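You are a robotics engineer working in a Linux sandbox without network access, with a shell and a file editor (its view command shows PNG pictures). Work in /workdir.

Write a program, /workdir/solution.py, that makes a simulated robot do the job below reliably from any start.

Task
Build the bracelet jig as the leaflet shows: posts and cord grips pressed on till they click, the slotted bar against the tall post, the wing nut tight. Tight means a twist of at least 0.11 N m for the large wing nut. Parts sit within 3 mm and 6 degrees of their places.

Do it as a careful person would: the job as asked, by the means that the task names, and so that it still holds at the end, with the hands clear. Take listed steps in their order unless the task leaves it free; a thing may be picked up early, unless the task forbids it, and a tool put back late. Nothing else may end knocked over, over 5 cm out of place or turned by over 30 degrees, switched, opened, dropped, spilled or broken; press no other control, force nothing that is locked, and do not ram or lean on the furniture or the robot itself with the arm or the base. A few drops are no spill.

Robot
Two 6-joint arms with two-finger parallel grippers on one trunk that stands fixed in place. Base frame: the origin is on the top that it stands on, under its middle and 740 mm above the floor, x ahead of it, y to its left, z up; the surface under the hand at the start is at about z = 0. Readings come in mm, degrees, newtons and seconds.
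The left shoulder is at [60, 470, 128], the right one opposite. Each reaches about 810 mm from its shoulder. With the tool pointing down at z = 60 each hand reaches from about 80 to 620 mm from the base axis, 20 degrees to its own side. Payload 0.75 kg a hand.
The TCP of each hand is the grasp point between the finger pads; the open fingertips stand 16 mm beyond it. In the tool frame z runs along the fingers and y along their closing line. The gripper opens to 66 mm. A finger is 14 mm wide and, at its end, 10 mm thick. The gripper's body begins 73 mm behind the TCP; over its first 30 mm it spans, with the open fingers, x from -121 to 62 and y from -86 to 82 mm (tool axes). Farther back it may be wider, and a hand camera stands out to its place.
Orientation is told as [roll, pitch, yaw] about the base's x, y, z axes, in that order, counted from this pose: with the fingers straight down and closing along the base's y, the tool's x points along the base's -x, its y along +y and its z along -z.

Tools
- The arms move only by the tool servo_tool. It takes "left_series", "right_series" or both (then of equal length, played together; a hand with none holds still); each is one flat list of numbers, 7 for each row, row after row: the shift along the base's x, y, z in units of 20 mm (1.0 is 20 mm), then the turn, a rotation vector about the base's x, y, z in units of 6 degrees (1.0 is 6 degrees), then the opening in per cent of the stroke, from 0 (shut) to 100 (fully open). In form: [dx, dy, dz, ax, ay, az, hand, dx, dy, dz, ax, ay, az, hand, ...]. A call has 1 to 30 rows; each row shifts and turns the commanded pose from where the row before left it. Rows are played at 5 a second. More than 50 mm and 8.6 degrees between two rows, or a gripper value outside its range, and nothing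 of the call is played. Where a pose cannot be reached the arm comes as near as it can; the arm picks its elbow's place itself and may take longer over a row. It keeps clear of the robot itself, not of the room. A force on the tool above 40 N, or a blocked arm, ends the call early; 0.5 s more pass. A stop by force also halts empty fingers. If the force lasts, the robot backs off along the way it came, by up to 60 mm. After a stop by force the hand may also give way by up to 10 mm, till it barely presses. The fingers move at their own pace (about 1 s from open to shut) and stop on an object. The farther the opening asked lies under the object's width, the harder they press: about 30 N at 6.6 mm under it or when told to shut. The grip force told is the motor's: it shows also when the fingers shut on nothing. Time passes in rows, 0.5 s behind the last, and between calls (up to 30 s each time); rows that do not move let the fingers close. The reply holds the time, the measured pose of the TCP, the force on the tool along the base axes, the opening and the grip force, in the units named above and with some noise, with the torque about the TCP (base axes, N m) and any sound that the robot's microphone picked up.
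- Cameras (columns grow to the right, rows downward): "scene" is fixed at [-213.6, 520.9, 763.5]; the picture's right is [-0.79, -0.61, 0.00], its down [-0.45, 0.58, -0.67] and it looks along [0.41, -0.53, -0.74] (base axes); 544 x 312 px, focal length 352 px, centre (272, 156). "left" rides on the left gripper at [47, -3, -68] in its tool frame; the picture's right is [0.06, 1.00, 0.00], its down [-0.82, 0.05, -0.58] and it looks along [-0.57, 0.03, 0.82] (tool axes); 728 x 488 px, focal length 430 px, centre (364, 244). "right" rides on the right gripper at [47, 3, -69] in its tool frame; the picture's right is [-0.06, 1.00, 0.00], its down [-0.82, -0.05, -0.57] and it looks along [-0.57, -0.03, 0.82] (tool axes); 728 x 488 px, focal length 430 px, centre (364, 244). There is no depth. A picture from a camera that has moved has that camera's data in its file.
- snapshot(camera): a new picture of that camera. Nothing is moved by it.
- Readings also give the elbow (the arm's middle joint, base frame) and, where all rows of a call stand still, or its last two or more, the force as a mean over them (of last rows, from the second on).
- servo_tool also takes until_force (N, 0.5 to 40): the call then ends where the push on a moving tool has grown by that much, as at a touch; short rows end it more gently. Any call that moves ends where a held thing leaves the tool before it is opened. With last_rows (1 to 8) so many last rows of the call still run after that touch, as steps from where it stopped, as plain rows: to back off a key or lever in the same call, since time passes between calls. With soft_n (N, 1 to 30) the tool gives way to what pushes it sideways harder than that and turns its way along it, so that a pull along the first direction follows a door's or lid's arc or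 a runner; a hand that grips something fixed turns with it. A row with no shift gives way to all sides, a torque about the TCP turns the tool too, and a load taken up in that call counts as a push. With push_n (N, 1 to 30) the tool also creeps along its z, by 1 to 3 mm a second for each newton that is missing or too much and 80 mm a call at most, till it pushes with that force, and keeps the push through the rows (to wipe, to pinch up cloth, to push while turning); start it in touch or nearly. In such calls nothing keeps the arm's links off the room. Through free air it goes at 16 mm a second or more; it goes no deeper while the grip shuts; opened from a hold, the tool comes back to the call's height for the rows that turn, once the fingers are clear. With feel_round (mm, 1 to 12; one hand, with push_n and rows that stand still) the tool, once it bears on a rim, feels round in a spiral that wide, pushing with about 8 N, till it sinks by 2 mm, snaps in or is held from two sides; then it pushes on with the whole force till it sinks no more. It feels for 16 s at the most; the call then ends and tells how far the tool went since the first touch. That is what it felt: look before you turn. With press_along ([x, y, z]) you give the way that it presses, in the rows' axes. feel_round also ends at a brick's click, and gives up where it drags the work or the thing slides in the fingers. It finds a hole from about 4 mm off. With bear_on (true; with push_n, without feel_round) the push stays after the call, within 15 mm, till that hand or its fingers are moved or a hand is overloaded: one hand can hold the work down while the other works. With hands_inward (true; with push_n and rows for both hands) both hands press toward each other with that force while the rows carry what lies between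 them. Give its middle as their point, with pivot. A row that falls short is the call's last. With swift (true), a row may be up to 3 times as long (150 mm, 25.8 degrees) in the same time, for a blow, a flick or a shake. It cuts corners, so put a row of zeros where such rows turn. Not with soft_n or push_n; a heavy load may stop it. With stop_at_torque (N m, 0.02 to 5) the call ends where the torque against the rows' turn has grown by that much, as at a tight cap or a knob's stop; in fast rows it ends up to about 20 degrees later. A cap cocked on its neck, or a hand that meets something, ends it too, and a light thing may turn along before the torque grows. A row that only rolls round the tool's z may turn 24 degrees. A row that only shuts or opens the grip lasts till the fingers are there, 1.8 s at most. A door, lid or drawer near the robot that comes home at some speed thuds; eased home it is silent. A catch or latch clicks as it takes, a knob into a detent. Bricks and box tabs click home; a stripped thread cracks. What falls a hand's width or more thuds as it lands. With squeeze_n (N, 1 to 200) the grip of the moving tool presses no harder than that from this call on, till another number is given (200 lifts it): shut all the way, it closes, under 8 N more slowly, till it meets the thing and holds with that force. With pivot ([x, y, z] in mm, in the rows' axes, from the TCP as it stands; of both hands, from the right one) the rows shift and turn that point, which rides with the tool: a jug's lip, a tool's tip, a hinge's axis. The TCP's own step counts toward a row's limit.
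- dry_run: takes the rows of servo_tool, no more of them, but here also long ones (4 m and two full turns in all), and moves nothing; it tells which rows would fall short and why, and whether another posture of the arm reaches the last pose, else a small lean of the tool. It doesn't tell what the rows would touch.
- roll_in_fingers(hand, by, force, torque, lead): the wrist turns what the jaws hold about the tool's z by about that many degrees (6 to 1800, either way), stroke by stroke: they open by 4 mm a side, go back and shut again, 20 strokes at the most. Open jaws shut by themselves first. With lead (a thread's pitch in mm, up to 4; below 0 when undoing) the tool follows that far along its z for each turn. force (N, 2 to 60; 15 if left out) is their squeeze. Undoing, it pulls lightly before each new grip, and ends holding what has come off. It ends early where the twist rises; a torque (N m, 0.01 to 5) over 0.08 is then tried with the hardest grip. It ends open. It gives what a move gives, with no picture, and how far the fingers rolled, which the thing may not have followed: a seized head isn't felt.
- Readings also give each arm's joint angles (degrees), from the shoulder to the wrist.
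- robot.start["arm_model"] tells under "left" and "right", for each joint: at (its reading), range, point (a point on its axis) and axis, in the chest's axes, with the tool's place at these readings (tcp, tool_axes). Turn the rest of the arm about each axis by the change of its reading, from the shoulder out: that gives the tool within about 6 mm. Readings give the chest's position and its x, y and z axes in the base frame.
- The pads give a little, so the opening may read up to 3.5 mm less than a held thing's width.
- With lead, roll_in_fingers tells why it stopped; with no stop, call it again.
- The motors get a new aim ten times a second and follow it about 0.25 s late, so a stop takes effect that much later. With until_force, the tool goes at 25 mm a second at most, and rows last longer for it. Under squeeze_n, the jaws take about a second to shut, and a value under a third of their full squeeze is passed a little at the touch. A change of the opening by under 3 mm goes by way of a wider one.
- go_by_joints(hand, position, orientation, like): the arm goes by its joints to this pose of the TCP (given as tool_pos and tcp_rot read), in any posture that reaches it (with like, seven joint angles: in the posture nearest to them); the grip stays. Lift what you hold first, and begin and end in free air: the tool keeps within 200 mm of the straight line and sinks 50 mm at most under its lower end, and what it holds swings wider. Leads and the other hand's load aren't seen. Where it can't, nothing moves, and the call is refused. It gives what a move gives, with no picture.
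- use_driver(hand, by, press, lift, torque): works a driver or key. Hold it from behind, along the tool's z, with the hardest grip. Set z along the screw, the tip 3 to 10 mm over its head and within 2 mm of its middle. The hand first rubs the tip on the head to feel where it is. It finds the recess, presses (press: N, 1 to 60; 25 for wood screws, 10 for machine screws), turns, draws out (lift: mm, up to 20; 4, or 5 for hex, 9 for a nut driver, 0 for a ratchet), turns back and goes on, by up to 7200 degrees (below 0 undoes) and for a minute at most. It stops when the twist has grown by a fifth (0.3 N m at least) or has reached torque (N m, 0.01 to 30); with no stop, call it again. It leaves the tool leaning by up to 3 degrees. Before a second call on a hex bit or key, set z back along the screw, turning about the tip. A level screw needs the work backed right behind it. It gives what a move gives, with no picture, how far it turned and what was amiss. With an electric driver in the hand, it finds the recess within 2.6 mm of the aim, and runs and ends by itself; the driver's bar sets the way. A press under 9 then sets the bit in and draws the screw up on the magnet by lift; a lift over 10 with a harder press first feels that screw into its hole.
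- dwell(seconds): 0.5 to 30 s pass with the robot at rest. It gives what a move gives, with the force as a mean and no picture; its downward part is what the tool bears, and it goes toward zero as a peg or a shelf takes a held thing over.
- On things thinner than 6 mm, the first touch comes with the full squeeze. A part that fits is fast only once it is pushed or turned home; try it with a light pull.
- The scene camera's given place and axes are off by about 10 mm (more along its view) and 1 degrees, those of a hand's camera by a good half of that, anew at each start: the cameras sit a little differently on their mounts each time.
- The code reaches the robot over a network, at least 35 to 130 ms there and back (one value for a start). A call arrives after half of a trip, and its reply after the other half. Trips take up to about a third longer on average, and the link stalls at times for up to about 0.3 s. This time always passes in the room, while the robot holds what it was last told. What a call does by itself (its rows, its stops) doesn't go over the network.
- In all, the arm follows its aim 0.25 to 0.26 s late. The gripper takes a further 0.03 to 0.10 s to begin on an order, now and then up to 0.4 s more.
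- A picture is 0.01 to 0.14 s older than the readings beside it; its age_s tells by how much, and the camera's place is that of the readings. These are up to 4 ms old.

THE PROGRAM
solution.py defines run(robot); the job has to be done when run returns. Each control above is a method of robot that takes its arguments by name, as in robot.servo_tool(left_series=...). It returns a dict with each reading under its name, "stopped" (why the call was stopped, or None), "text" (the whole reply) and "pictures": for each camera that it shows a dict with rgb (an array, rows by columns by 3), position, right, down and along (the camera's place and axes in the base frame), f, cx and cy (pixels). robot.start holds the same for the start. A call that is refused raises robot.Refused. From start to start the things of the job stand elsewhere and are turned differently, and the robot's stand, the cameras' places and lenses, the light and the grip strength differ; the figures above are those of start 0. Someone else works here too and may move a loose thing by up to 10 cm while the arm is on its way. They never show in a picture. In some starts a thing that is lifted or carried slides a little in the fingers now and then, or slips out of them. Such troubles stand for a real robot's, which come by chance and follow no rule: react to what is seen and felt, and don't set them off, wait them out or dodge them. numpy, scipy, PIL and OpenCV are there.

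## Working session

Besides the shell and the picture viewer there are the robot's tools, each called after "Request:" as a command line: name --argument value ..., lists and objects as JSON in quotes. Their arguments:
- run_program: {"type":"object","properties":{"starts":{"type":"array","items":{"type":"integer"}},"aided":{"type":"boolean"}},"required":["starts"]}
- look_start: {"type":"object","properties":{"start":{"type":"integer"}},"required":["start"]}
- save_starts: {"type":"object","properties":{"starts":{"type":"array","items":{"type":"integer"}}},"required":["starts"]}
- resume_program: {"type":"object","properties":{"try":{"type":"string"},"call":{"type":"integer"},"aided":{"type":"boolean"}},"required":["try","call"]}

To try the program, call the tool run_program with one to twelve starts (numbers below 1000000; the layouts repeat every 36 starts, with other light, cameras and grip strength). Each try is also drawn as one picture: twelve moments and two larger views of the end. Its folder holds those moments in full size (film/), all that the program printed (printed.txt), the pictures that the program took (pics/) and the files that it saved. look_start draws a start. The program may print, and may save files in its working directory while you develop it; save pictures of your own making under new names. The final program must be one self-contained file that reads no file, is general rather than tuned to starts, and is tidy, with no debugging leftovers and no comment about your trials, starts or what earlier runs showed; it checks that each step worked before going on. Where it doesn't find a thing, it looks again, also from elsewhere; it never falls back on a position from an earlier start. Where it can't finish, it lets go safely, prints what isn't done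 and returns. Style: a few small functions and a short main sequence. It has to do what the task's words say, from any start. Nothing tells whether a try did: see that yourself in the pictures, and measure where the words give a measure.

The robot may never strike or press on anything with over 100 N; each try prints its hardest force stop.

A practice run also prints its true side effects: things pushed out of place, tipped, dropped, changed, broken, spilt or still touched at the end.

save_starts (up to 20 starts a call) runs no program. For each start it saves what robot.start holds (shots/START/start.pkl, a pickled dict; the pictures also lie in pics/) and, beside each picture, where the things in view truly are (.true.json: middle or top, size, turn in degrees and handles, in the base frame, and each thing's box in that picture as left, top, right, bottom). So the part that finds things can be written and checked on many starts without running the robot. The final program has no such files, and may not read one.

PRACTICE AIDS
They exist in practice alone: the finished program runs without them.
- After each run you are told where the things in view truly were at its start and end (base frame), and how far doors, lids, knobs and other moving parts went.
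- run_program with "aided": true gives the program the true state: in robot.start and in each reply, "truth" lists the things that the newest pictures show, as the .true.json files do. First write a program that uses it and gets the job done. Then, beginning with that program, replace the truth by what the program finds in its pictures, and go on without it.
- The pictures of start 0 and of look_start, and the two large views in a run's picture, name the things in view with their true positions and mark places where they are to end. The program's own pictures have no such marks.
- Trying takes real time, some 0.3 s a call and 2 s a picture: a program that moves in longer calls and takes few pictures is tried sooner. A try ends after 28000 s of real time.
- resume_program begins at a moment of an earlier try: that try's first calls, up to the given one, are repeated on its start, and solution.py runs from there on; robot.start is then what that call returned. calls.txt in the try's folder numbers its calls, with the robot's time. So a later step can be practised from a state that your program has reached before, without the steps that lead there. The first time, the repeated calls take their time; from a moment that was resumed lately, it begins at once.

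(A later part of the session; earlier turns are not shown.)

View /workdir/dev/ov0.png

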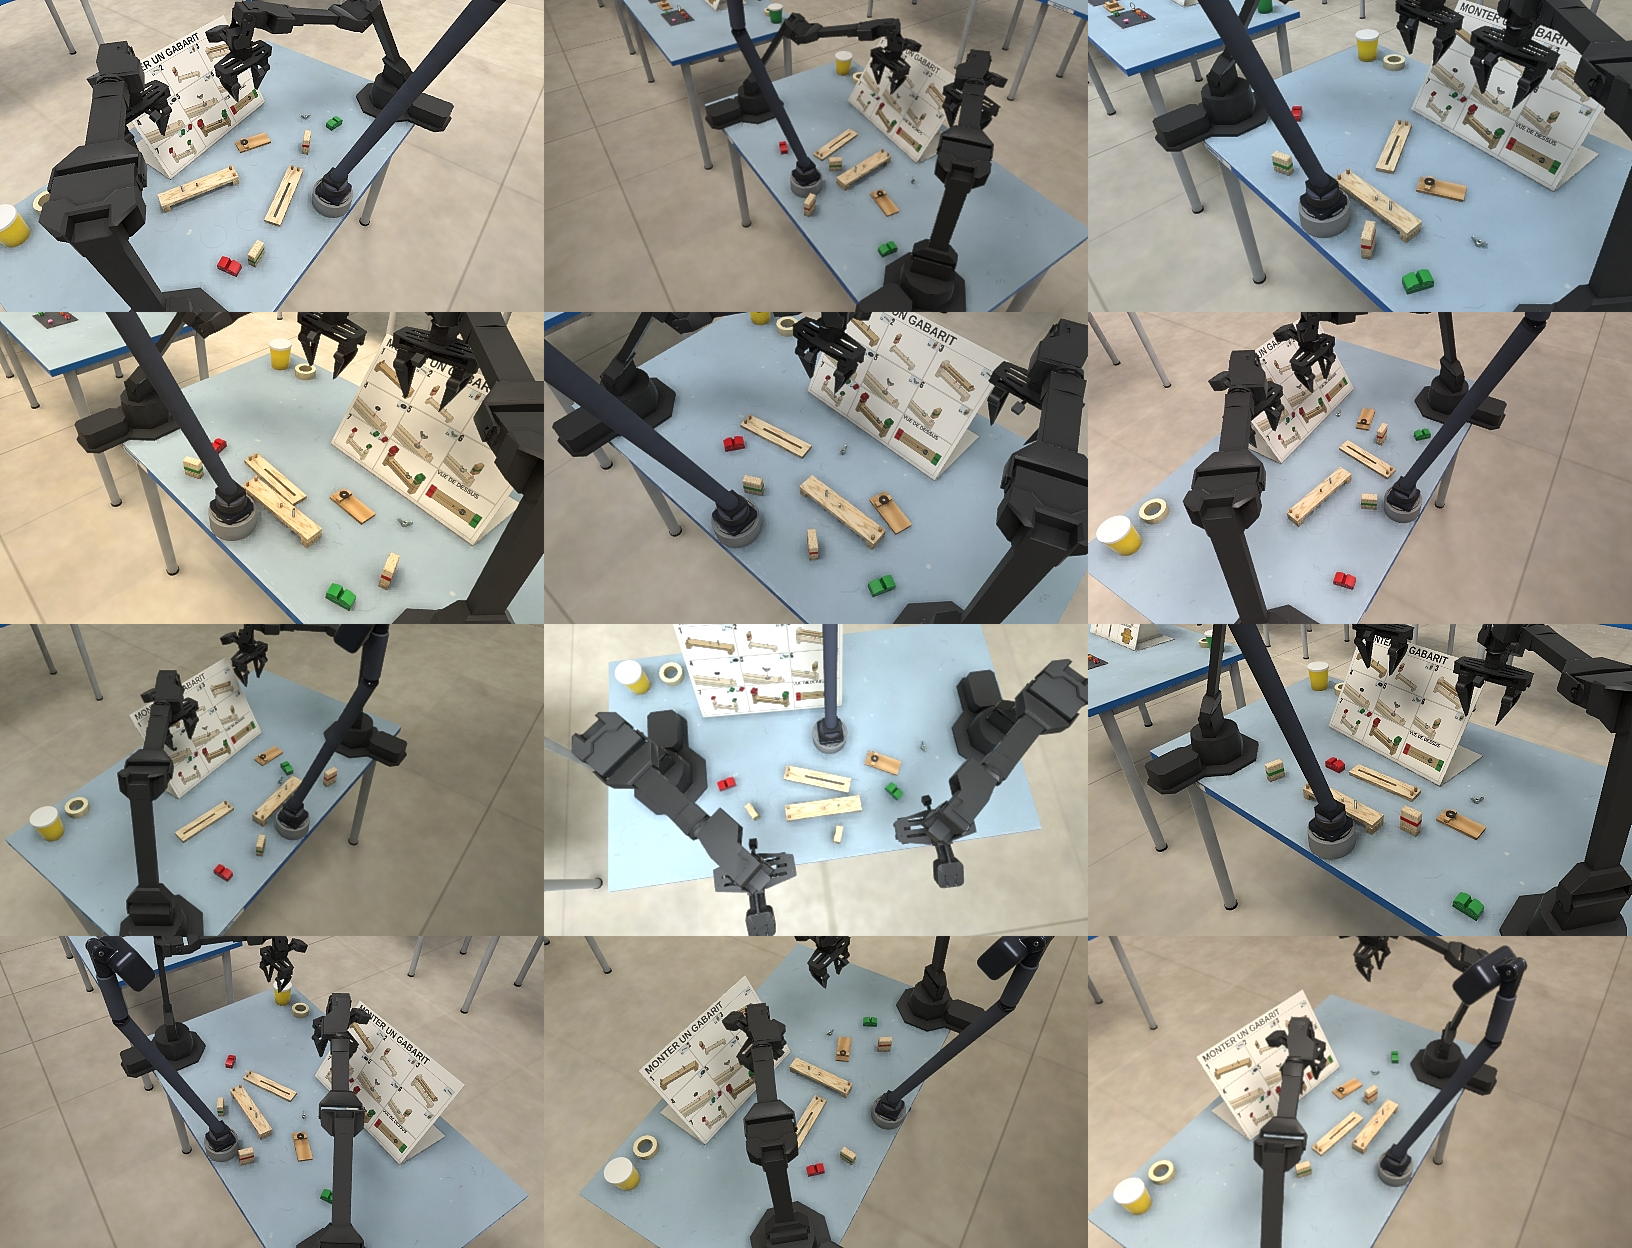

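View /workdir/dev/ov1.png

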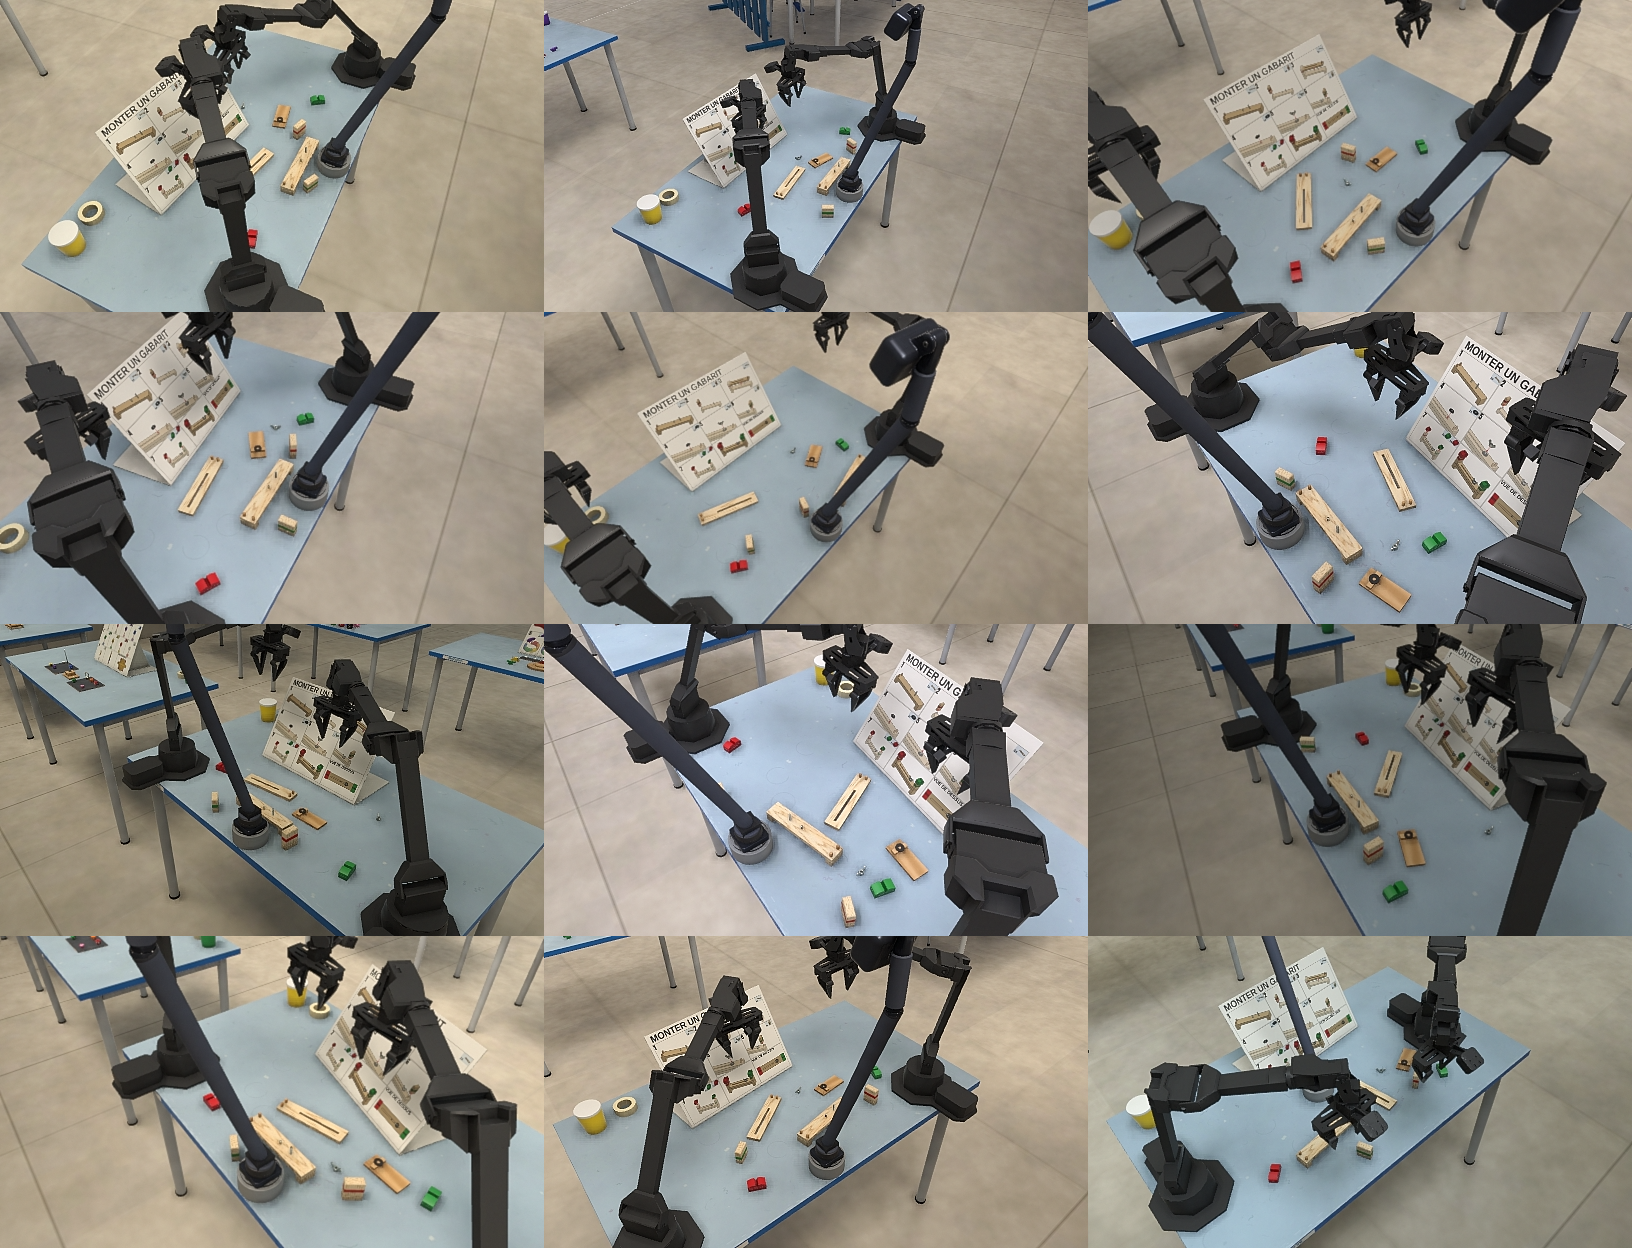

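View /workdir/dev/ov2.png

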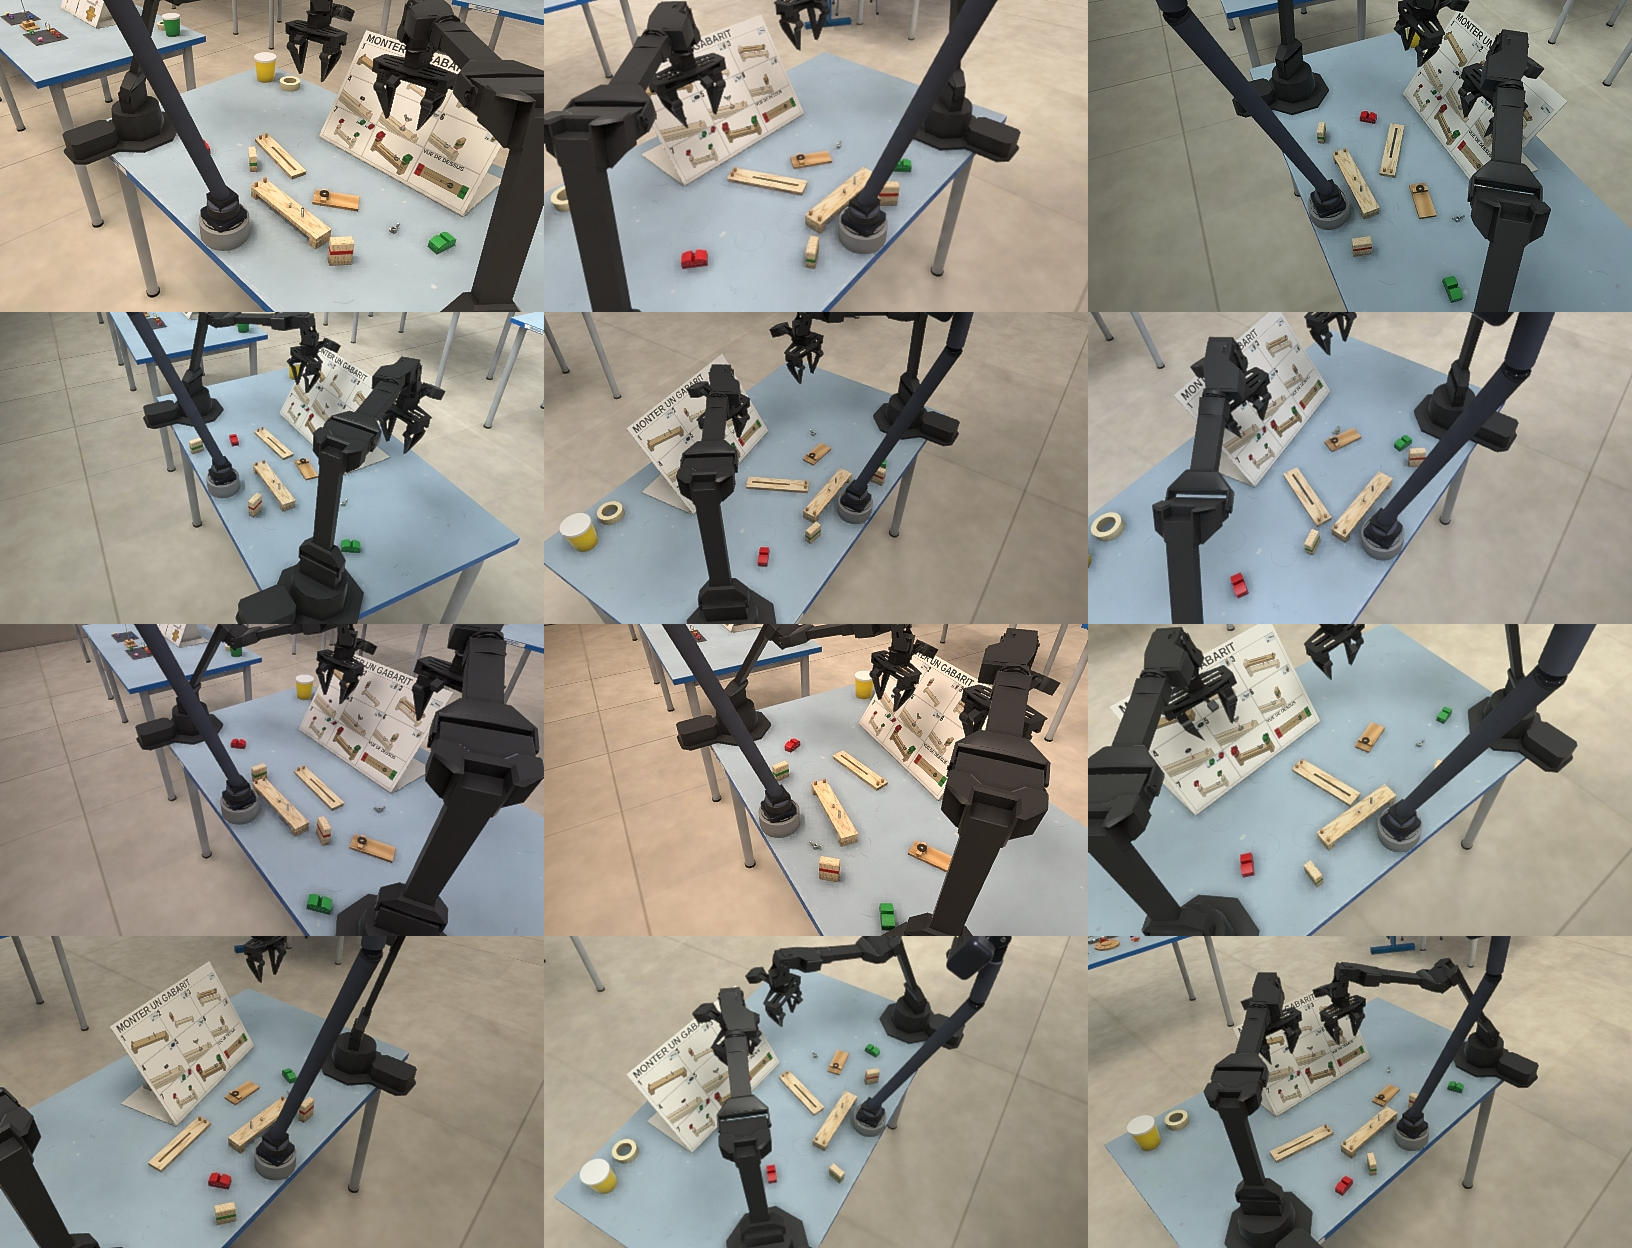

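```bash
cd /workdir; cat > dev/lib0.py <<'E'
import numpy as np, pickle, os, time
from scipy.spatial.transform import Rotation as Rot
R0=np.diag([-1.,1,-1])
def rpy2R(a): return Rot.from_euler('xyz',a,degrees=True).as_matrix()@R0
def R2rpy(R): return Rot.from_matrix(R@R0).as_euler('xyz',degrees=True)
class Arm:
    def __init__(s,robot,side):
        s.r=robot;s.side=side;s.last=robot.start;s.grip=100
        s.p,s.R=s.pose()
    def pose(s): return np.array(s.last[s.side+'_tool_pos'],float),rpy2R(s.last[s.side+'_tcp_rot'])
    def rows(s,p,R,step=40,rstep=8):
        d=np.array(p,float)-s.p; w=Rot.from_matrix(R@s.R.T).as_rotvec(degrees=True)
        n=int(max(1,np.ceil(np.linalg.norm(d)/step),np.ceil(np.linalg.norm(w)/rstep)))
        return [list(d/n/20)+list(w/n/6)+[s.grip] for i in range(n)]
    def go(s,p,rpy=None,hold=1,step=40,**k):
        R=s.R if rpy is None else rpy2R(rpy)
        rows=s.rows(p,R,step)+[[0]*6+[s.grip]]*hold
        for i in range(0,len(rows),30):
            s.last=s.r.servo_tool(**{s.side+'_series':[float(v) for r in rows[i:i+30] for v in r]},**k)
        s.p,s.R=np.array(p,float),R
        l=s.last
        print(s.side,'cmd',np.round(p,1),np.round(R2rpy(R),1),'got',l[s.side+'_tool_pos'],l[s.side+'_tcp_rot'],'F',l[s.side+'_contact_force'],'stop',l['stopped'],'t',l['time'],'pics',list(l['pictures']))
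        return l
E
cat > solution.py <<'E'
import sys,os
print(os.getcwd(), os.listdir('.'), __file__)
exec(open('/workdir/dev/lib0.py').read())
def run(robot):
    print([m for m in dir(robot) if not m.startswith('_')])
    L=Arm(robot,'left');R=Arm(robot,'right')
    r=R.go([260,-330,260],[0,0,0])
    print(r['text']); print(r.keys()); print(r.get('truth'))
    r=robot.snapshot(camera='right'); print(r['text']); print(r.keys())
    L.go([260,100,300],[0,-28,0]);robot.snapshot(camera='left')
    L.go([290,130,250],[0,-28,0]);robot.snapshot(camera='left')
    L.go([290,0,250],[0,-28,0]);robot.snapshot(camera='left')
    L.go([290,-130,250],[0,-28,0]);robot.snapshot(camera='left')
    L.go([330,-130,300],[0,-28,0]);robot.snapshot(camera='left')
    L.go([330,0,300],[0,-28,0]);robot.snapshot(camera='left')
    L.go([330,130,300],[0,-28,0]);robot.snapshot(camera='left')
E
```

```text
(no output)
```

Request:
run_program --starts '[0]' --aided true

```text
start 0: the program ran to its end; ended at 13 s after 16 calls; force stops 0; side effects: none; picture: runs/004_start0/film.png
truly, at the start (base frame, mm): ruled jig base middle [292.0, 184.0, 27.0], turned 65.0 degrees; slotted jig bar middle [107.0, 56.0, 12.0], turned -73.0 degrees; nylon washer middle [312.0, -18.0, 18.0], turned -117.0 degrees; tall jig post middle [159.0, -118.0, 29.0], turned 26.0 degrees; large wing nut middle [239.0, -233.0, 8.0], turned 41.0 degrees; short jig post middle [52.0, 239.0, 23.0], turned 9.0 degrees; cord grip middle [85.0, 295.0, 12.0], turned 104.0 degrees; cord grip middle [147.0, -258.0, 12.0], turned 167.0 degrees; hardware rest middle [299.0, -42.0, 8.0], turned -117.0 degrees; jig leaflet middle [485.0, -4.0, 133.0], turned -89.0 degrees; masking tape roll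 middle [570.0, 450.0, 12.0], turned -90.0 degrees; sealed paste pot middle [550.0, 550.0, 42.0], turned -90.0 degrees
truly, at the end (base frame, mm): ruled jig base middle [292.0, 184.0, 27.0], turned 65.0 degrees; slotted jig bar middle [107.0, 56.0, 12.0], turned -73.0 degrees; nylon washer middle [312.0, -18.0, 18.0], turned -117.0 degrees; tall jig post middle [159.0, -118.0, 29.0], turned 26.0 degrees; large wing nut middle [239.0, -233.0, 8.0], turned 41.0 degrees; short jig post middle [52.0, 239.0, 23.0], turned 9.0 degrees; cord grip middle [85.0, 295.0, 12.0], turned 104.0 degrees; cord grip middle [147.0, -258.0, 12.0], turned 167.0 degrees; jig leaflet middle [485.0, -4.0, 133.0], turned -89.0 degrees; hardware rest middle [299.0, -42.0, 8.0], turned -117.0 degrees; masking tape roll middle [570.0, 450.0, 12.0], turned -90.0 degrees
: 'slotted jig bar', 'centre': [107.0, 56.0, 12.0], 'size': [190.0, 42.0, 23.0], 'yaw': -73.0, 'tilt': 0, 'foot_top_z': [0.0, 23.0]}, {'name': 'nylon washer', 'centre': [312.0, -18.0, 18.0], 'size': [22.0, 21.0, 3.0], 'yaw': -117.0, 'tilt': 0, 'foot_top_z': [16.0, 19.0]}, {'name': 'tall jig post', 'centre': [159.0, -118.0, 29.0], 'size': [18.0, 42.0, 58.0], 'yaw': 26.0, 'tilt': 0, 'foot_top_z': [0.0, 58.0]}, {'name': 'large wing nut', 'centre': [239.0, -233.0, 8.0], 'size': [33.0, 14.0, 16.0], 'yaw': 41.0, 'tilt': 0, 'foot_top_z': [0.0, 16.0]}, {'name': 'short jig post', 'centre': [52.0, 239.0, 23.0], 'size': [18.0, 42.0, 47.0], 'yaw': 9.0, 'tilt': 0, 'foot_top_z': [0.0, 47.0]}, {'name': 'cord grip', 'centre': [85.0, 295.0, 12.0], 'size': [25.0, 49.0, 24.0], 'yaw': 104.0, 'tilt': 0, 'foot_top_z': [0.0, 24.0]}, {'name': 'cord grip', 'centre': [147.0, -258.0, 12.0], 'size': [25.0, 49.0, 24.0], 'yaw': 167.0, 'tilt': 0, 'foot_top_z':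 [0.0, 24.0]}, {'name': 'jig leaflet', 'centre': [485.0, -4.0, 133.0], 'size': [420.0, 193.0, 265.0], 'yaw': -89.0, 'tilt': 0, 'foot_top_z': [0.0, 265.0]}, {'name': 'hardware rest', 'centre': [299.0, -42.0, 8.0], 'size': [100.0, 44.0, 16.0], 'yaw': -117.0, 'tilt': 0, 'foot_top_z': [0.0, 16.0]}, {'name': 'masking tape roll', 'centre': [570.0, 450.0, 12.0], 'size': [68.0, 65.0, 24.0], 'yaw': -90.0, 'tilt': 0, 'foot_top_z': [0.0, 24.0]}, {'name': 'sealed paste pot', 'centre': [550.0, 550.0, 42.0], 'size': [75.0, 75.0, 83.0], 'yaw': -90.0, 'tilt': 0, 'foot_top_z': [0.0, 83.0]}]
taken
dict_keys(['stopped', 'text', 'taken', 'truth', 'pictures'])
left cmd [260 100 300] [  0. -28.   0.] got [258.5, 101.6, 300.4] [0.1, -28.2, -0.8] F [-2.3, 9.4, -6.4] stop None t 4.4 pics []
left cmd [290 130 250] [  0. -28.   0.] got [290.7, 127.6, 245.0] [0.9, -28.0, -0.6] F [3.8, -11.1, 3.9] stop None t 5.7 pics []
left cmd [290   0 250] [  0. -28.   0.] got [290.6, 0.7, 247.9] [0.2, -28.1, -0.3] F [-3.9, 15.2, -6.7] stop None t 7.3 pics []
left cmd [ 290 -130  250] [  0. -28.   0.] got [288.2, -41.4, 246.1] [0.2, -28.2, -0.4] F [-2.4, 10.8, -2.8] stop None t 8.6 pics []
left cmd [ 330 -130  300] [  0. -28.   0.] got [288.4, -41.2, 247.7] [0.2, -28.2, -0.6] F [-2.5, 9.4, -2.3] stop None t 9.5 pics []
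left cmd [330   0 300] [  0. -28.   0.] got [291.3, 87.9, 242.5] [1.1, -28.0, -0.9] F [3.3, -12.8, 5.0] stop None t 11.4 pics []
left cmd [330 130 300] [  0. -28.   0.] got [290.4, 217.6, 250.1] [0.4, -28.1, -0.3] F [4.5, -7.4, 4.5] stop None t 13.1 pics []
```

```bash
cd /workdir; ls runs/004_start0 runs/004_start0/pics; cut -c1-600 runs/004_start0/printed.txt | head -40; cat runs/004_start0/calls.txt | cut -c1-250
```

```text
runs/004_start0:
calls.txt
film
film.png
pics
printed.txt
solution.py

runs/004_start0/pics:
000_left.json
000_left.png
000_right.json
000_right.png
000_scene.json
000_scene.png
002_right.json
002_right.png
004_left.json
004_left.png
007_left.json
007_left.png
009_left.json
009_left.png
011_left.json
011_left.png
013_left.json
013_left.png
016_left.json
016_left.png
018_left.json
018_left.png
/workdir/runs/004_start0 ['.link', 'solution.py', 'printed.txt', 'pics'] solution.py
['Refused', 'start']
right cmd [ 260 -330  260] [0. 0. 0.] got [259.2, -328.3, 266.1] [0.7, 0.0, -0.3] F [6.6, 4.8, 3.0] stop None t 2.5 pics []
time: 2.5
left_tool_pos: [334.1, 250.9, 227.1]
left_tcp_rot: [0.5, 0.6, -0.2]
left_contact_force: [-1.7, 0.4, -0.8]
left_torque: [0.02, -0.11, 0.06]
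left_grip_width: 66.0
left_grip_force: 0.0
left_joint angles: [38.6, -1.1, 0.0, 91.6, 0.1, 90.4, 38.4]
left_elbow: [102.3, 435.4, 431.6]
right_tool_pos: [259.2, -328.3, 266.1]
right_tcp_rot: [0.7, 0.0, -0.3]
right_contact_force: [6.6, 4.8, 3.0]
right_torque: [0.11, -0.28, -0.04]
right_grip_width: 65.9
right_grip_force: 0.1
right_joint angles: [34.9, -21.6, 0.0, 104.5, 0.7, 96.7, 35.2]
right_elbow: [16.1, -498.4, 427.8]
right joints allow a turn about the tool's z of: [140.0, -210.0]
chest position: [0.2, -0.1, 127.8]
chest axes: [[1.0, 0.0, 0.0], [0.0, 1.0, 0.0], [0.0, 0.0, 1.0]]
dict_keys(['stopped', 'text', 'time', 'left_tool_pos', 'left_tcp_rot', 'left_contact_force', 'left_torque', 'left_grip_width', 'left_grip_force', 'left_joint angles', 'left_elbow', 'right_tool_pos', 'right_tcp_rot', 'right_contact_force', 'right_torque', 'right_grip_width', 'right_grip_force', 'right_joint angles', 'right_elbow', "right joints allow a turn about the tool's z of", 'chest position', 'chest axes', 'truth', 'pictures'])
[{'name': 'ruled jig base', 'centre': [292.0, 184.0, 27.0], 'size': [208.0, 42.0, 54.0], 'yaw': 65.0, 'tilt': 0, 'foot_top_z': [0.0, 54.0]}, {'name': 'slotted jig bar', 'centre': [107.0, 56.0, 12.0], 'size': [190.0, 42.0, 23.0], 'yaw': -73.0, 'tilt': 0, 'foot_top_z': [0.0, 23.0]}, {'name': 'nylon washer', 'centre': [312.0, -18.0, 18.0], 'size': [22.0, 21.0, 3.0], 'yaw': -117.0, 'tilt': 0, 'foot_top_z': [16.0, 19.0]}, {'name': 'tall jig post', 'centre': [159.0, -118.0, 29.0], 'size': [18.0, 42.0, 58.0], 'yaw': 26.0, 'tilt': 0, 'foot_top_z': [0.0, 58.0]}, {'name': 'large wing nut', 'centre': [23
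taken
dict_keys(['stopped', 'text', 'taken', 'truth', 'pictures'])
left cmd [260 100 300] [  0. -28.   0.] got [258.5, 101.6, 300.4] [0.1, -28.2, -0.8] F [-2.3, 9.4, -6.4] stop None t 4.4 pics []
left cmd [290 130 250] [  0. -28.   0.] got [290.7, 127.6, 245.0] [0.9, -28.0, -0.6] F [3.8, -11.1, 3.9] stop None t 5.7 pics []
left cmd [290   0 250] [  0. -28.   0.] got [290.6, 0.7, 247.9] [0.2, -28.1, -0.3] F [-3.9, 15.2, -6.7] stop None t 7.3 pics []
left cmd [ 290 -130  250] [  0. -28.   0.] got [288.2, -41.4, 246.1] [0.2, -28.2, -0.4] F [-2.4, 10.8, -2.8] stop None t 8.6 pics []
left cmd [ 330 -130  300] [  0. -28.   0.] got [288.4, -41.2, 247.7] [0.2, -28.2, -0.6] F [-2.5, 9.4, -2.3] stop None t 9.5 pics []
left cmd [330   0 300] [  0. -28.   0.] got [291.3, 87.9, 242.5] [1.1, -28.0, -0.9] F [3.3, -12.8, 5.0] stop None t 11.4 pics []
left cmd [330 130 300] [  0. -28.   0.] got [290.4, 217.6, 250.1] [0.4, -28.1, -0.3] F [4.5, -7.4, 4.5] stop None t 13.1 pics []
1 2.5 s servo_tool
2 2.6 s snapshot
3 4.4 s servo_tool
4 4.4 s snapshot
5 5.7 s servo_tool
6 5.7 s snapshot
7 7.3 s servo_tool
8 7.4 s snapshot
9 8.6 s servo_tool
10 8.7 s snapshot
11 9.5 s servo_tool
12 9.6 s snapshot
13 11.4 s servo_tool
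14 11.5 s snapshot
15 13.1 s servo_tool
16 13.2 s snapshot
```

```bash
cd /workdir; cat > dev/mont.py <<'E'
import sys
from PIL import Image
# usage: mont.py out cols scale [rot] files...
out,cols,scale=sys.argv[1],int(sys.argv[2]),float(sys.argv[3])
fs=sys.argv[4:];rot=False
if fs[0]=='rot': rot=True;fs=fs[1:]
ims=[Image.open(f).convert('RGB') for f in fs]
if rot: ims=[i.rotate(180) for i in ims]
w=int(max(i.width for i in ims)*scale);h=int(max(i.height for i in ims)*scale)
im=Image.new('RGB',(w*cols,h*((len(ims)+cols-1)//cols)))
for k,i in enumerate(ims): im.paste(i.resize((int(i.width*scale),int(i.height*scale)),Image.LANCZOS),(w*(k%cols),h*(k//cols)))
im.save(out)
E
cd runs/004_start0/pics; python3 ../../../dev/mont.py /workdir/dev/m.png 2 1.1 rot 004_left.png 007_left.png 009_left.png 011_left.png
```

```text
(no output)
```

View /workdir/dev/m.png

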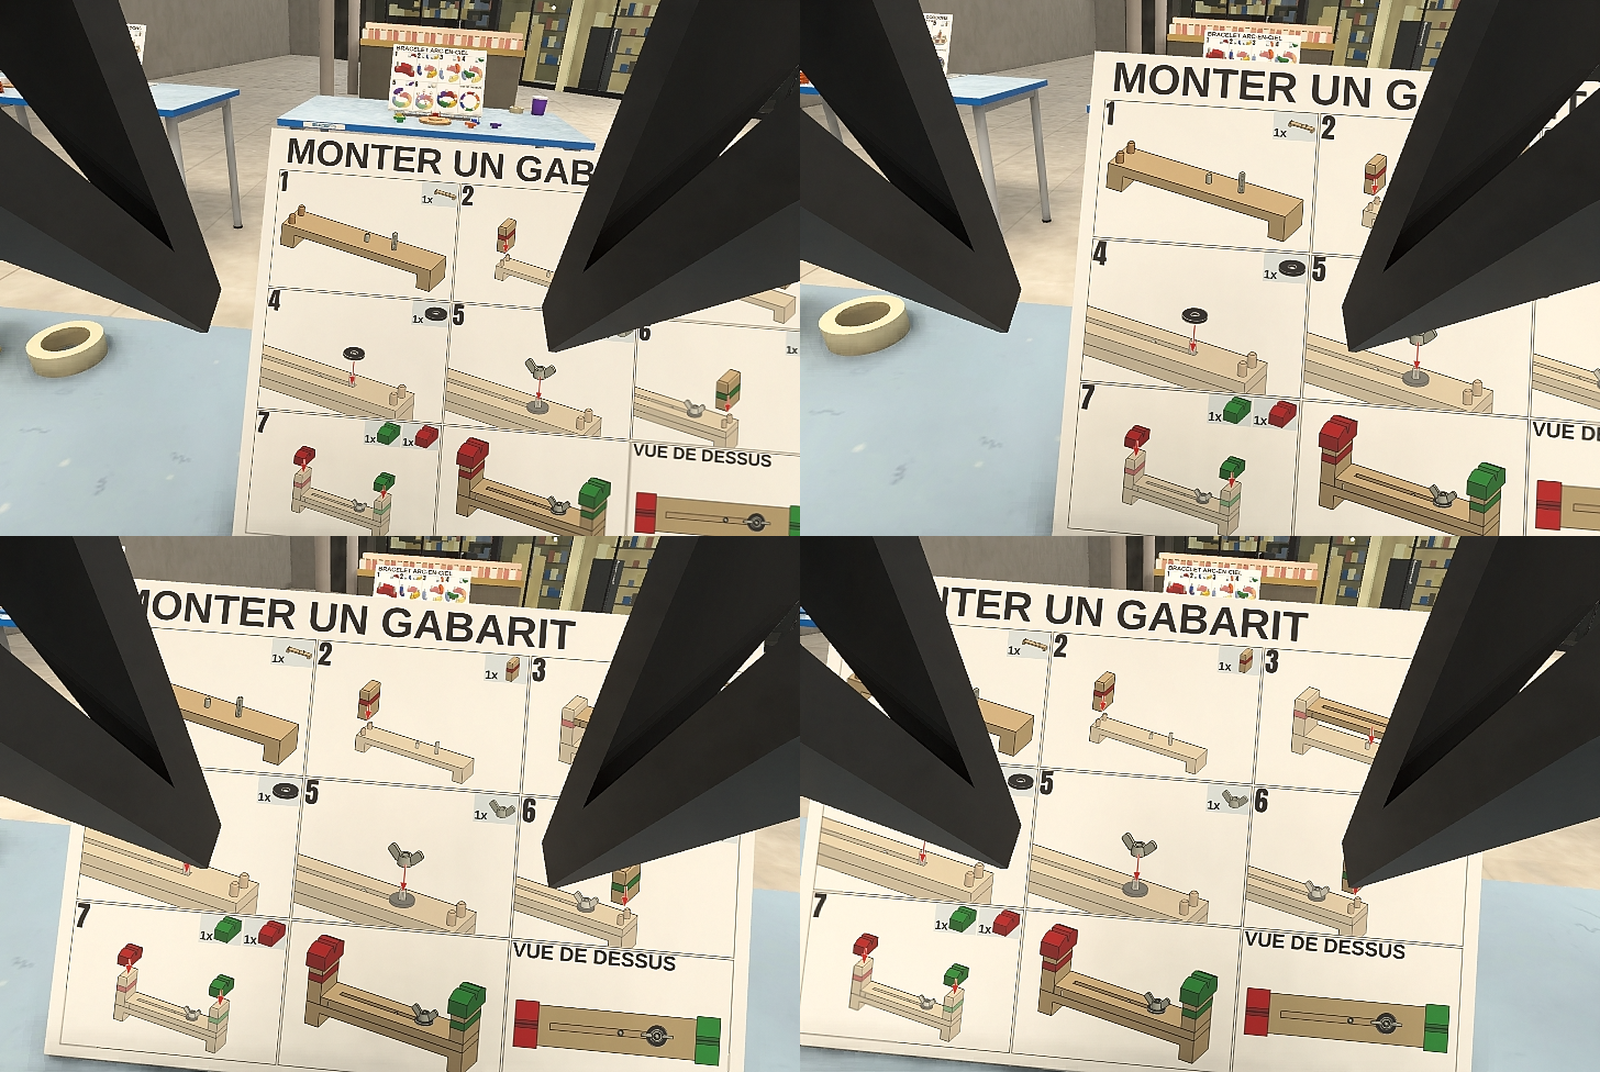

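```bash
cd /workdir; cat >> dev/lib0.py <<'E'
def _go(s,p,rpy=None,hold=1,step=40,**k):
    R=s.R if rpy is None else rpy2R(rpy)
    rows=s.rows(p,R,step)+[[0]*6+[s.grip]]*hold
    for i in range(0,len(rows),30):
        s.last=s.r.servo_tool(**{s.side+'_series':[float(v) for r in rows[i:i+30] for v in r]},**k)
    s.p,s.R=np.array(p,float),R
    l=s.last
    print(s.side,'cmd',np.round(p,1),np.round(R2rpy(R),1),'got',l[s.side+'_tool_pos'],l[s.side+'_tcp_rot'],'F',l[s.side+'_contact_force'],'stop',l['stopped'],'t',l['time'])
    extra=[x for x in l['text'].split('\n') if not x.startswith(('left_','right_','chest','time','left joints','right joints'))]
    if extra: print('   ',extra)
    if np.linalg.norm(s.pose()[0]-s.p)>15: s.p,s.R=s.pose()
    return l
Arm.go=_go
def look(A,T,yaw,pitch=0,h=60,back=0):
    R=rpy2R([0,pitch,yaw])
    p=np.array(T,float)-R[:,2]*h+R[:,0]*back
    A.go(p,[0,pitch,yaw],hold=2)
    return A.r.snapshot(camera=A.side)
E
cat > solution.py <<'E'
exec(open('/workdir/dev/lib0.py').read())
def run(robot):
    L=Arm(robot,'left');R=Arm(robot,'right')
    R.go([239,-233,200],[0,0,0])
    L.go([250,200,200],[0,0,-25])
    B=np.array([292,184,30.]);u=np.array([np.cos(np.radians(65)),np.sin(np.radians(65)),0])
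    look(L,B,-25,0,110,10)
    look(L,B,-25,-20,100,0)
    look(L,B-u*95,-25,-20,45,0)
    look(L,B+u*25,-25,-20,55,0)
    look(L,B+u*95,-25,-20,45,0)
    L.go([250,200,200],[0,0,-25])
    look(L,[150,250,30],-115,0,150,0)
    look(L,B,-115,0,100,0)
    L.go([150,250,200],[0,0,-115])
    look(L,[52,239,47],-171,0,40,0)
    look(L,[52,239,47],-81,0,40,0)
    look(L,[85,295,24],-76,0,60,0)
    look(L,[85,295,24],-166,0,40,0)
    look(L,[85,295,24],-120,0,40,0)
    L.go([150,250,200],[0,0,-115])
    look(L,[107,56,12],-73,0,110,0)
    look(L,[107,56,12],-130,0,110,0)
    look(L,[85,130,12],-73,0,50,0)
    L.go([250,300,200],[0,0,-25])
    look(R,[239,-233,10],41,0,30,0)
    look(R,[239,-233,10],131,0,30,0)
    R.go([239,-233,150],[0,0,60])
    look(R,[312,-18,18],63,0,35,0)
    look(R,[312,-18,18],-27,0,35,0)
    look(R,[312,-18,18],63,-30,35,0)
    R.go([239,-133,150],[0,0,60])
    look(R,[159,-118,58],116,0,35,0)
    look(R,[159,-118,58],26,0,35,0)
    R.go([200,-233,150],[0,0,60])
    look(R,[147,-258,24],77,0,35,0)
    look(R,[147,-258,24],77,-35,35,0)
E
```

```text
(no output)
```

Request:
run_program --starts '[0]'

```text
start 0: the program ran to its end; ended at 77 s after 57 calls; force stops 0; side effects: none; picture: runs/005_start0/film.png
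truly, at the start (base frame, mm): ruled jig base middle [292.0, 184.0, 27.0], turned 65.0 degrees; slotted jig bar middle [107.0, 56.0, 12.0], turned -73.0 degrees; nylon washer middle [312.0, -18.0, 18.0], turned -117.0 degrees; tall jig post middle [159.0, -118.0, 29.0], turned 26.0 degrees; large wing nut middle [239.0, -233.0, 8.0], turned 41.0 degrees; short jig post middle [52.0, 239.0, 23.0], turned 9.0 degrees; cord grip middle [85.0, 295.0, 12.0], turned 104.0 degrees; cord grip middle [147.0, -258.0, 12.0], turned 167.0 degrees; hardware rest middle [299.0, -42.0, 8.0], turned -117.0 degrees; jig leaflet middle [485.0, -4.0, 133.0], turned -89.0 degrees; masking tape roll middle [570.0, 450.0, 12.0], turned -90.0 degrees; sealed paste pot middle [550.0, 550.0, 42.0], turned -90.0 degrees
truly, at the end (base frame, mm): ruled jig base middle [292.0, 184.0, 27.0], turned 65.0 degrees; slotted jig bar middle [107.0, 56.0, 12.0], turned -73.0 degrees; nylon washer middle [312.0, -18.0, 18.0], turned -117.0 degrees; tall jig post middle [159.0, -118.0, 29.0], turned 26.0 degrees; large wing nut middle [239.0, -233.0, 8.0], turned 41.0 degrees; short jig post middle [52.0, 239.0, 23.0], turned 9.0 degrees; cord grip middle [85.0, 295.0, 12.0], turned 104.0 degrees; cord grip middle [147.0, -258.0, 12.0], turned 167.0 degrees; hardware rest middle [299.0, -42.0, 8.0], turned -117.0 degrees; jig leaflet middle [485.0, -4.0, 133.0], turned -89.0 degrees; masking tape roll middle [570.0, 450.0, 12.0], turned -90.0 degrees; sealed paste pot middle [550.0, 550.0, 42.0], turned -90.0 degrees
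9
left cmd [ 85. 295.  84.] [  0.   0. -76.] got [84.0, 293.4, 87.5] [-0.6, -0.3, -76.1] F [-0.3, -7.2, 1.2] stop None t 28.6
left cmd [ 85. 295.  64.] [   0.    0. -166.] got [86.4, 296.5, 68.8] [-1.1, -0.7, -165.6] F [-0.2, -0.6, 4.0] stop None t 32.1
left cmd [ 85. 295.  64.] [   0.    0. -120.] got [86.0, 296.8, 66.6] [-1.1, -0.1, -120.1] F [1.4, -4.7, 0.5] stop None t 34.4
left cmd [150 250 200] [   0.    0. -115.] got [147.4, 251.5, 201.0] [-1.0, -0.3, -115.0] F [-2.5, 5.2, -4.7] stop None t 36.0
left cmd [107.  56. 122.] [  0.   0. -73.] got [109.8, 60.7, 120.4] [-0.6, 0.5, -72.9] F [-0.3, 9.6, -1.4] stop None t 38.2
left cmd [107.  56. 122.] [   0.    0. -130.] got [108.4, 60.8, 119.9] [-1.3, 0.1, -129.3] F [-0.7, 6.7, -1.3] stop None t 40.9
left cmd [ 85. 130.  62.] [  0.   0. -73.] got [85.7, 133.0, 57.6] [-0.5, 0.7, -72.8] F [0.6, -10.2, -1.9] stop None t 43.6
left cmd [250 300 200] [  0.   0. -25.] got [247.6, 299.8, 197.3] [-0.2, 0.7, -25.2] F [0.1, -1.1, -6.3] stop None t 45.9
right cmd [ 239. -233.   40.] [ 0.  0. 41.] got [237.5, -234.3, 47.7] [1.1, -0.3, 41.0] F [0.4, 1.6, 4.4] stop None t 48.1
right cmd [ 239. -233.   40.] [  0.   0. 131.] got [235.9, -236.6, 45.3] [2.1, -0.5, 131.2] F [1.0, 0.4, 0.5] stop None t 51.5
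right cmd [ 239 -233  150] [ 0.  0. 60.] got [236.9, -235.7, 149.8] [1.4, 0.9, 60.2] F [1.0, 1.7, -5.4] stop None t 54.2
right cmd [312. -18.  53.] [ 0.  0. 63.] got [312.3, -23.2, 53.1] [1.2, 0.3, 62.8] F [-6.4, -11.9, -0.9] stop None t 56.6
right cmd [312. -18.  53.] [  0.   0. -27.] got [309.9, -23.0, 50.7] [-0.4, -0.5, -27.2] F [-4.0, -8.6, -2.5] stop None t 60.1
right cmd [304.1 -33.6  48.3] [ -0. -30.  63.] got [301.1, -37.1, 41.4] [1.4, -28.8, 62.8] F [6.5, 10.0, -3.2] stop None t 63.6
right cmd [ 239 -133  150] [ 0.  0. 60.] got [237.0, -136.2, 141.8] [1.2, 1.3, 60.2] F [1.1, 2.6, -6.6] stop None t 65.3
right cmd [ 159. -118.   93.] [  0.   0. 116.] got [158.6, -120.5, 100.4] [1.5, -0.3, 115.5] F [-0.2, -0.6, 3.3] stop None t 67.8
right cmd [ 159. -118.   93.] [ 0.  0. 26.] got [158.2, -120.8, 94.0] [0.2, 0.3, 26.2] F [2.3, 9.2, -0.4] stop None t 71.3
right cmd [ 200 -233  150] [ 0.  0. 60.] got [199.1, -232.7, 155.2] [1.1, 0.3, 59.8] F [4.4, 8.6, 0.1] stop None t 73.2
right cmd [ 147. -258.   59.] [ 0.  0. 77.] got [145.2, -261.0, 68.3] [1.1, 0.1, 77.0] F [2.3, 3.7, 1.7] stop None t 74.8
right cmd [ 142.5 -277.6   52.7] [  0. -35.  77.] got [138.9, -279.4, 60.1] [1.8, -35.0, 77.0] F [3.0, 6.0, 2.5] stop None t 76.9
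```

```bash
cd /workdir/runs/005_start0/pics; ls *.png | tr '\n' ' '; f=($(ls *.png | grep -v ^000)); python3 ../../../dev/mont.py /workdir/dev/m.png 2 1 rot ${f[@]:0:6}; python3 ../../../dev/mont.py /workdir/dev/m2.png 2 1 rot ${f[@]:7:8};python3 ../../../dev/mont.py /workdir/dev/m3.png 2 1 rot ${f[@]:15:9}
```

```text
000_left.png 000_right.png 000_scene.png 005_left.png 007_left.png 009_left.png 012_left.png 014_left.png 018_left.png 020_left.png 024_left.png 026_left.png 029_left.png 031_left.png 034_left.png 037_left.png 040_left.png 042_left.png 046_right.png 048_right.png 052_right.png 055_right.png 057_right.png 061_right.png 064_right.png 067_right.png 070_right.png 
```

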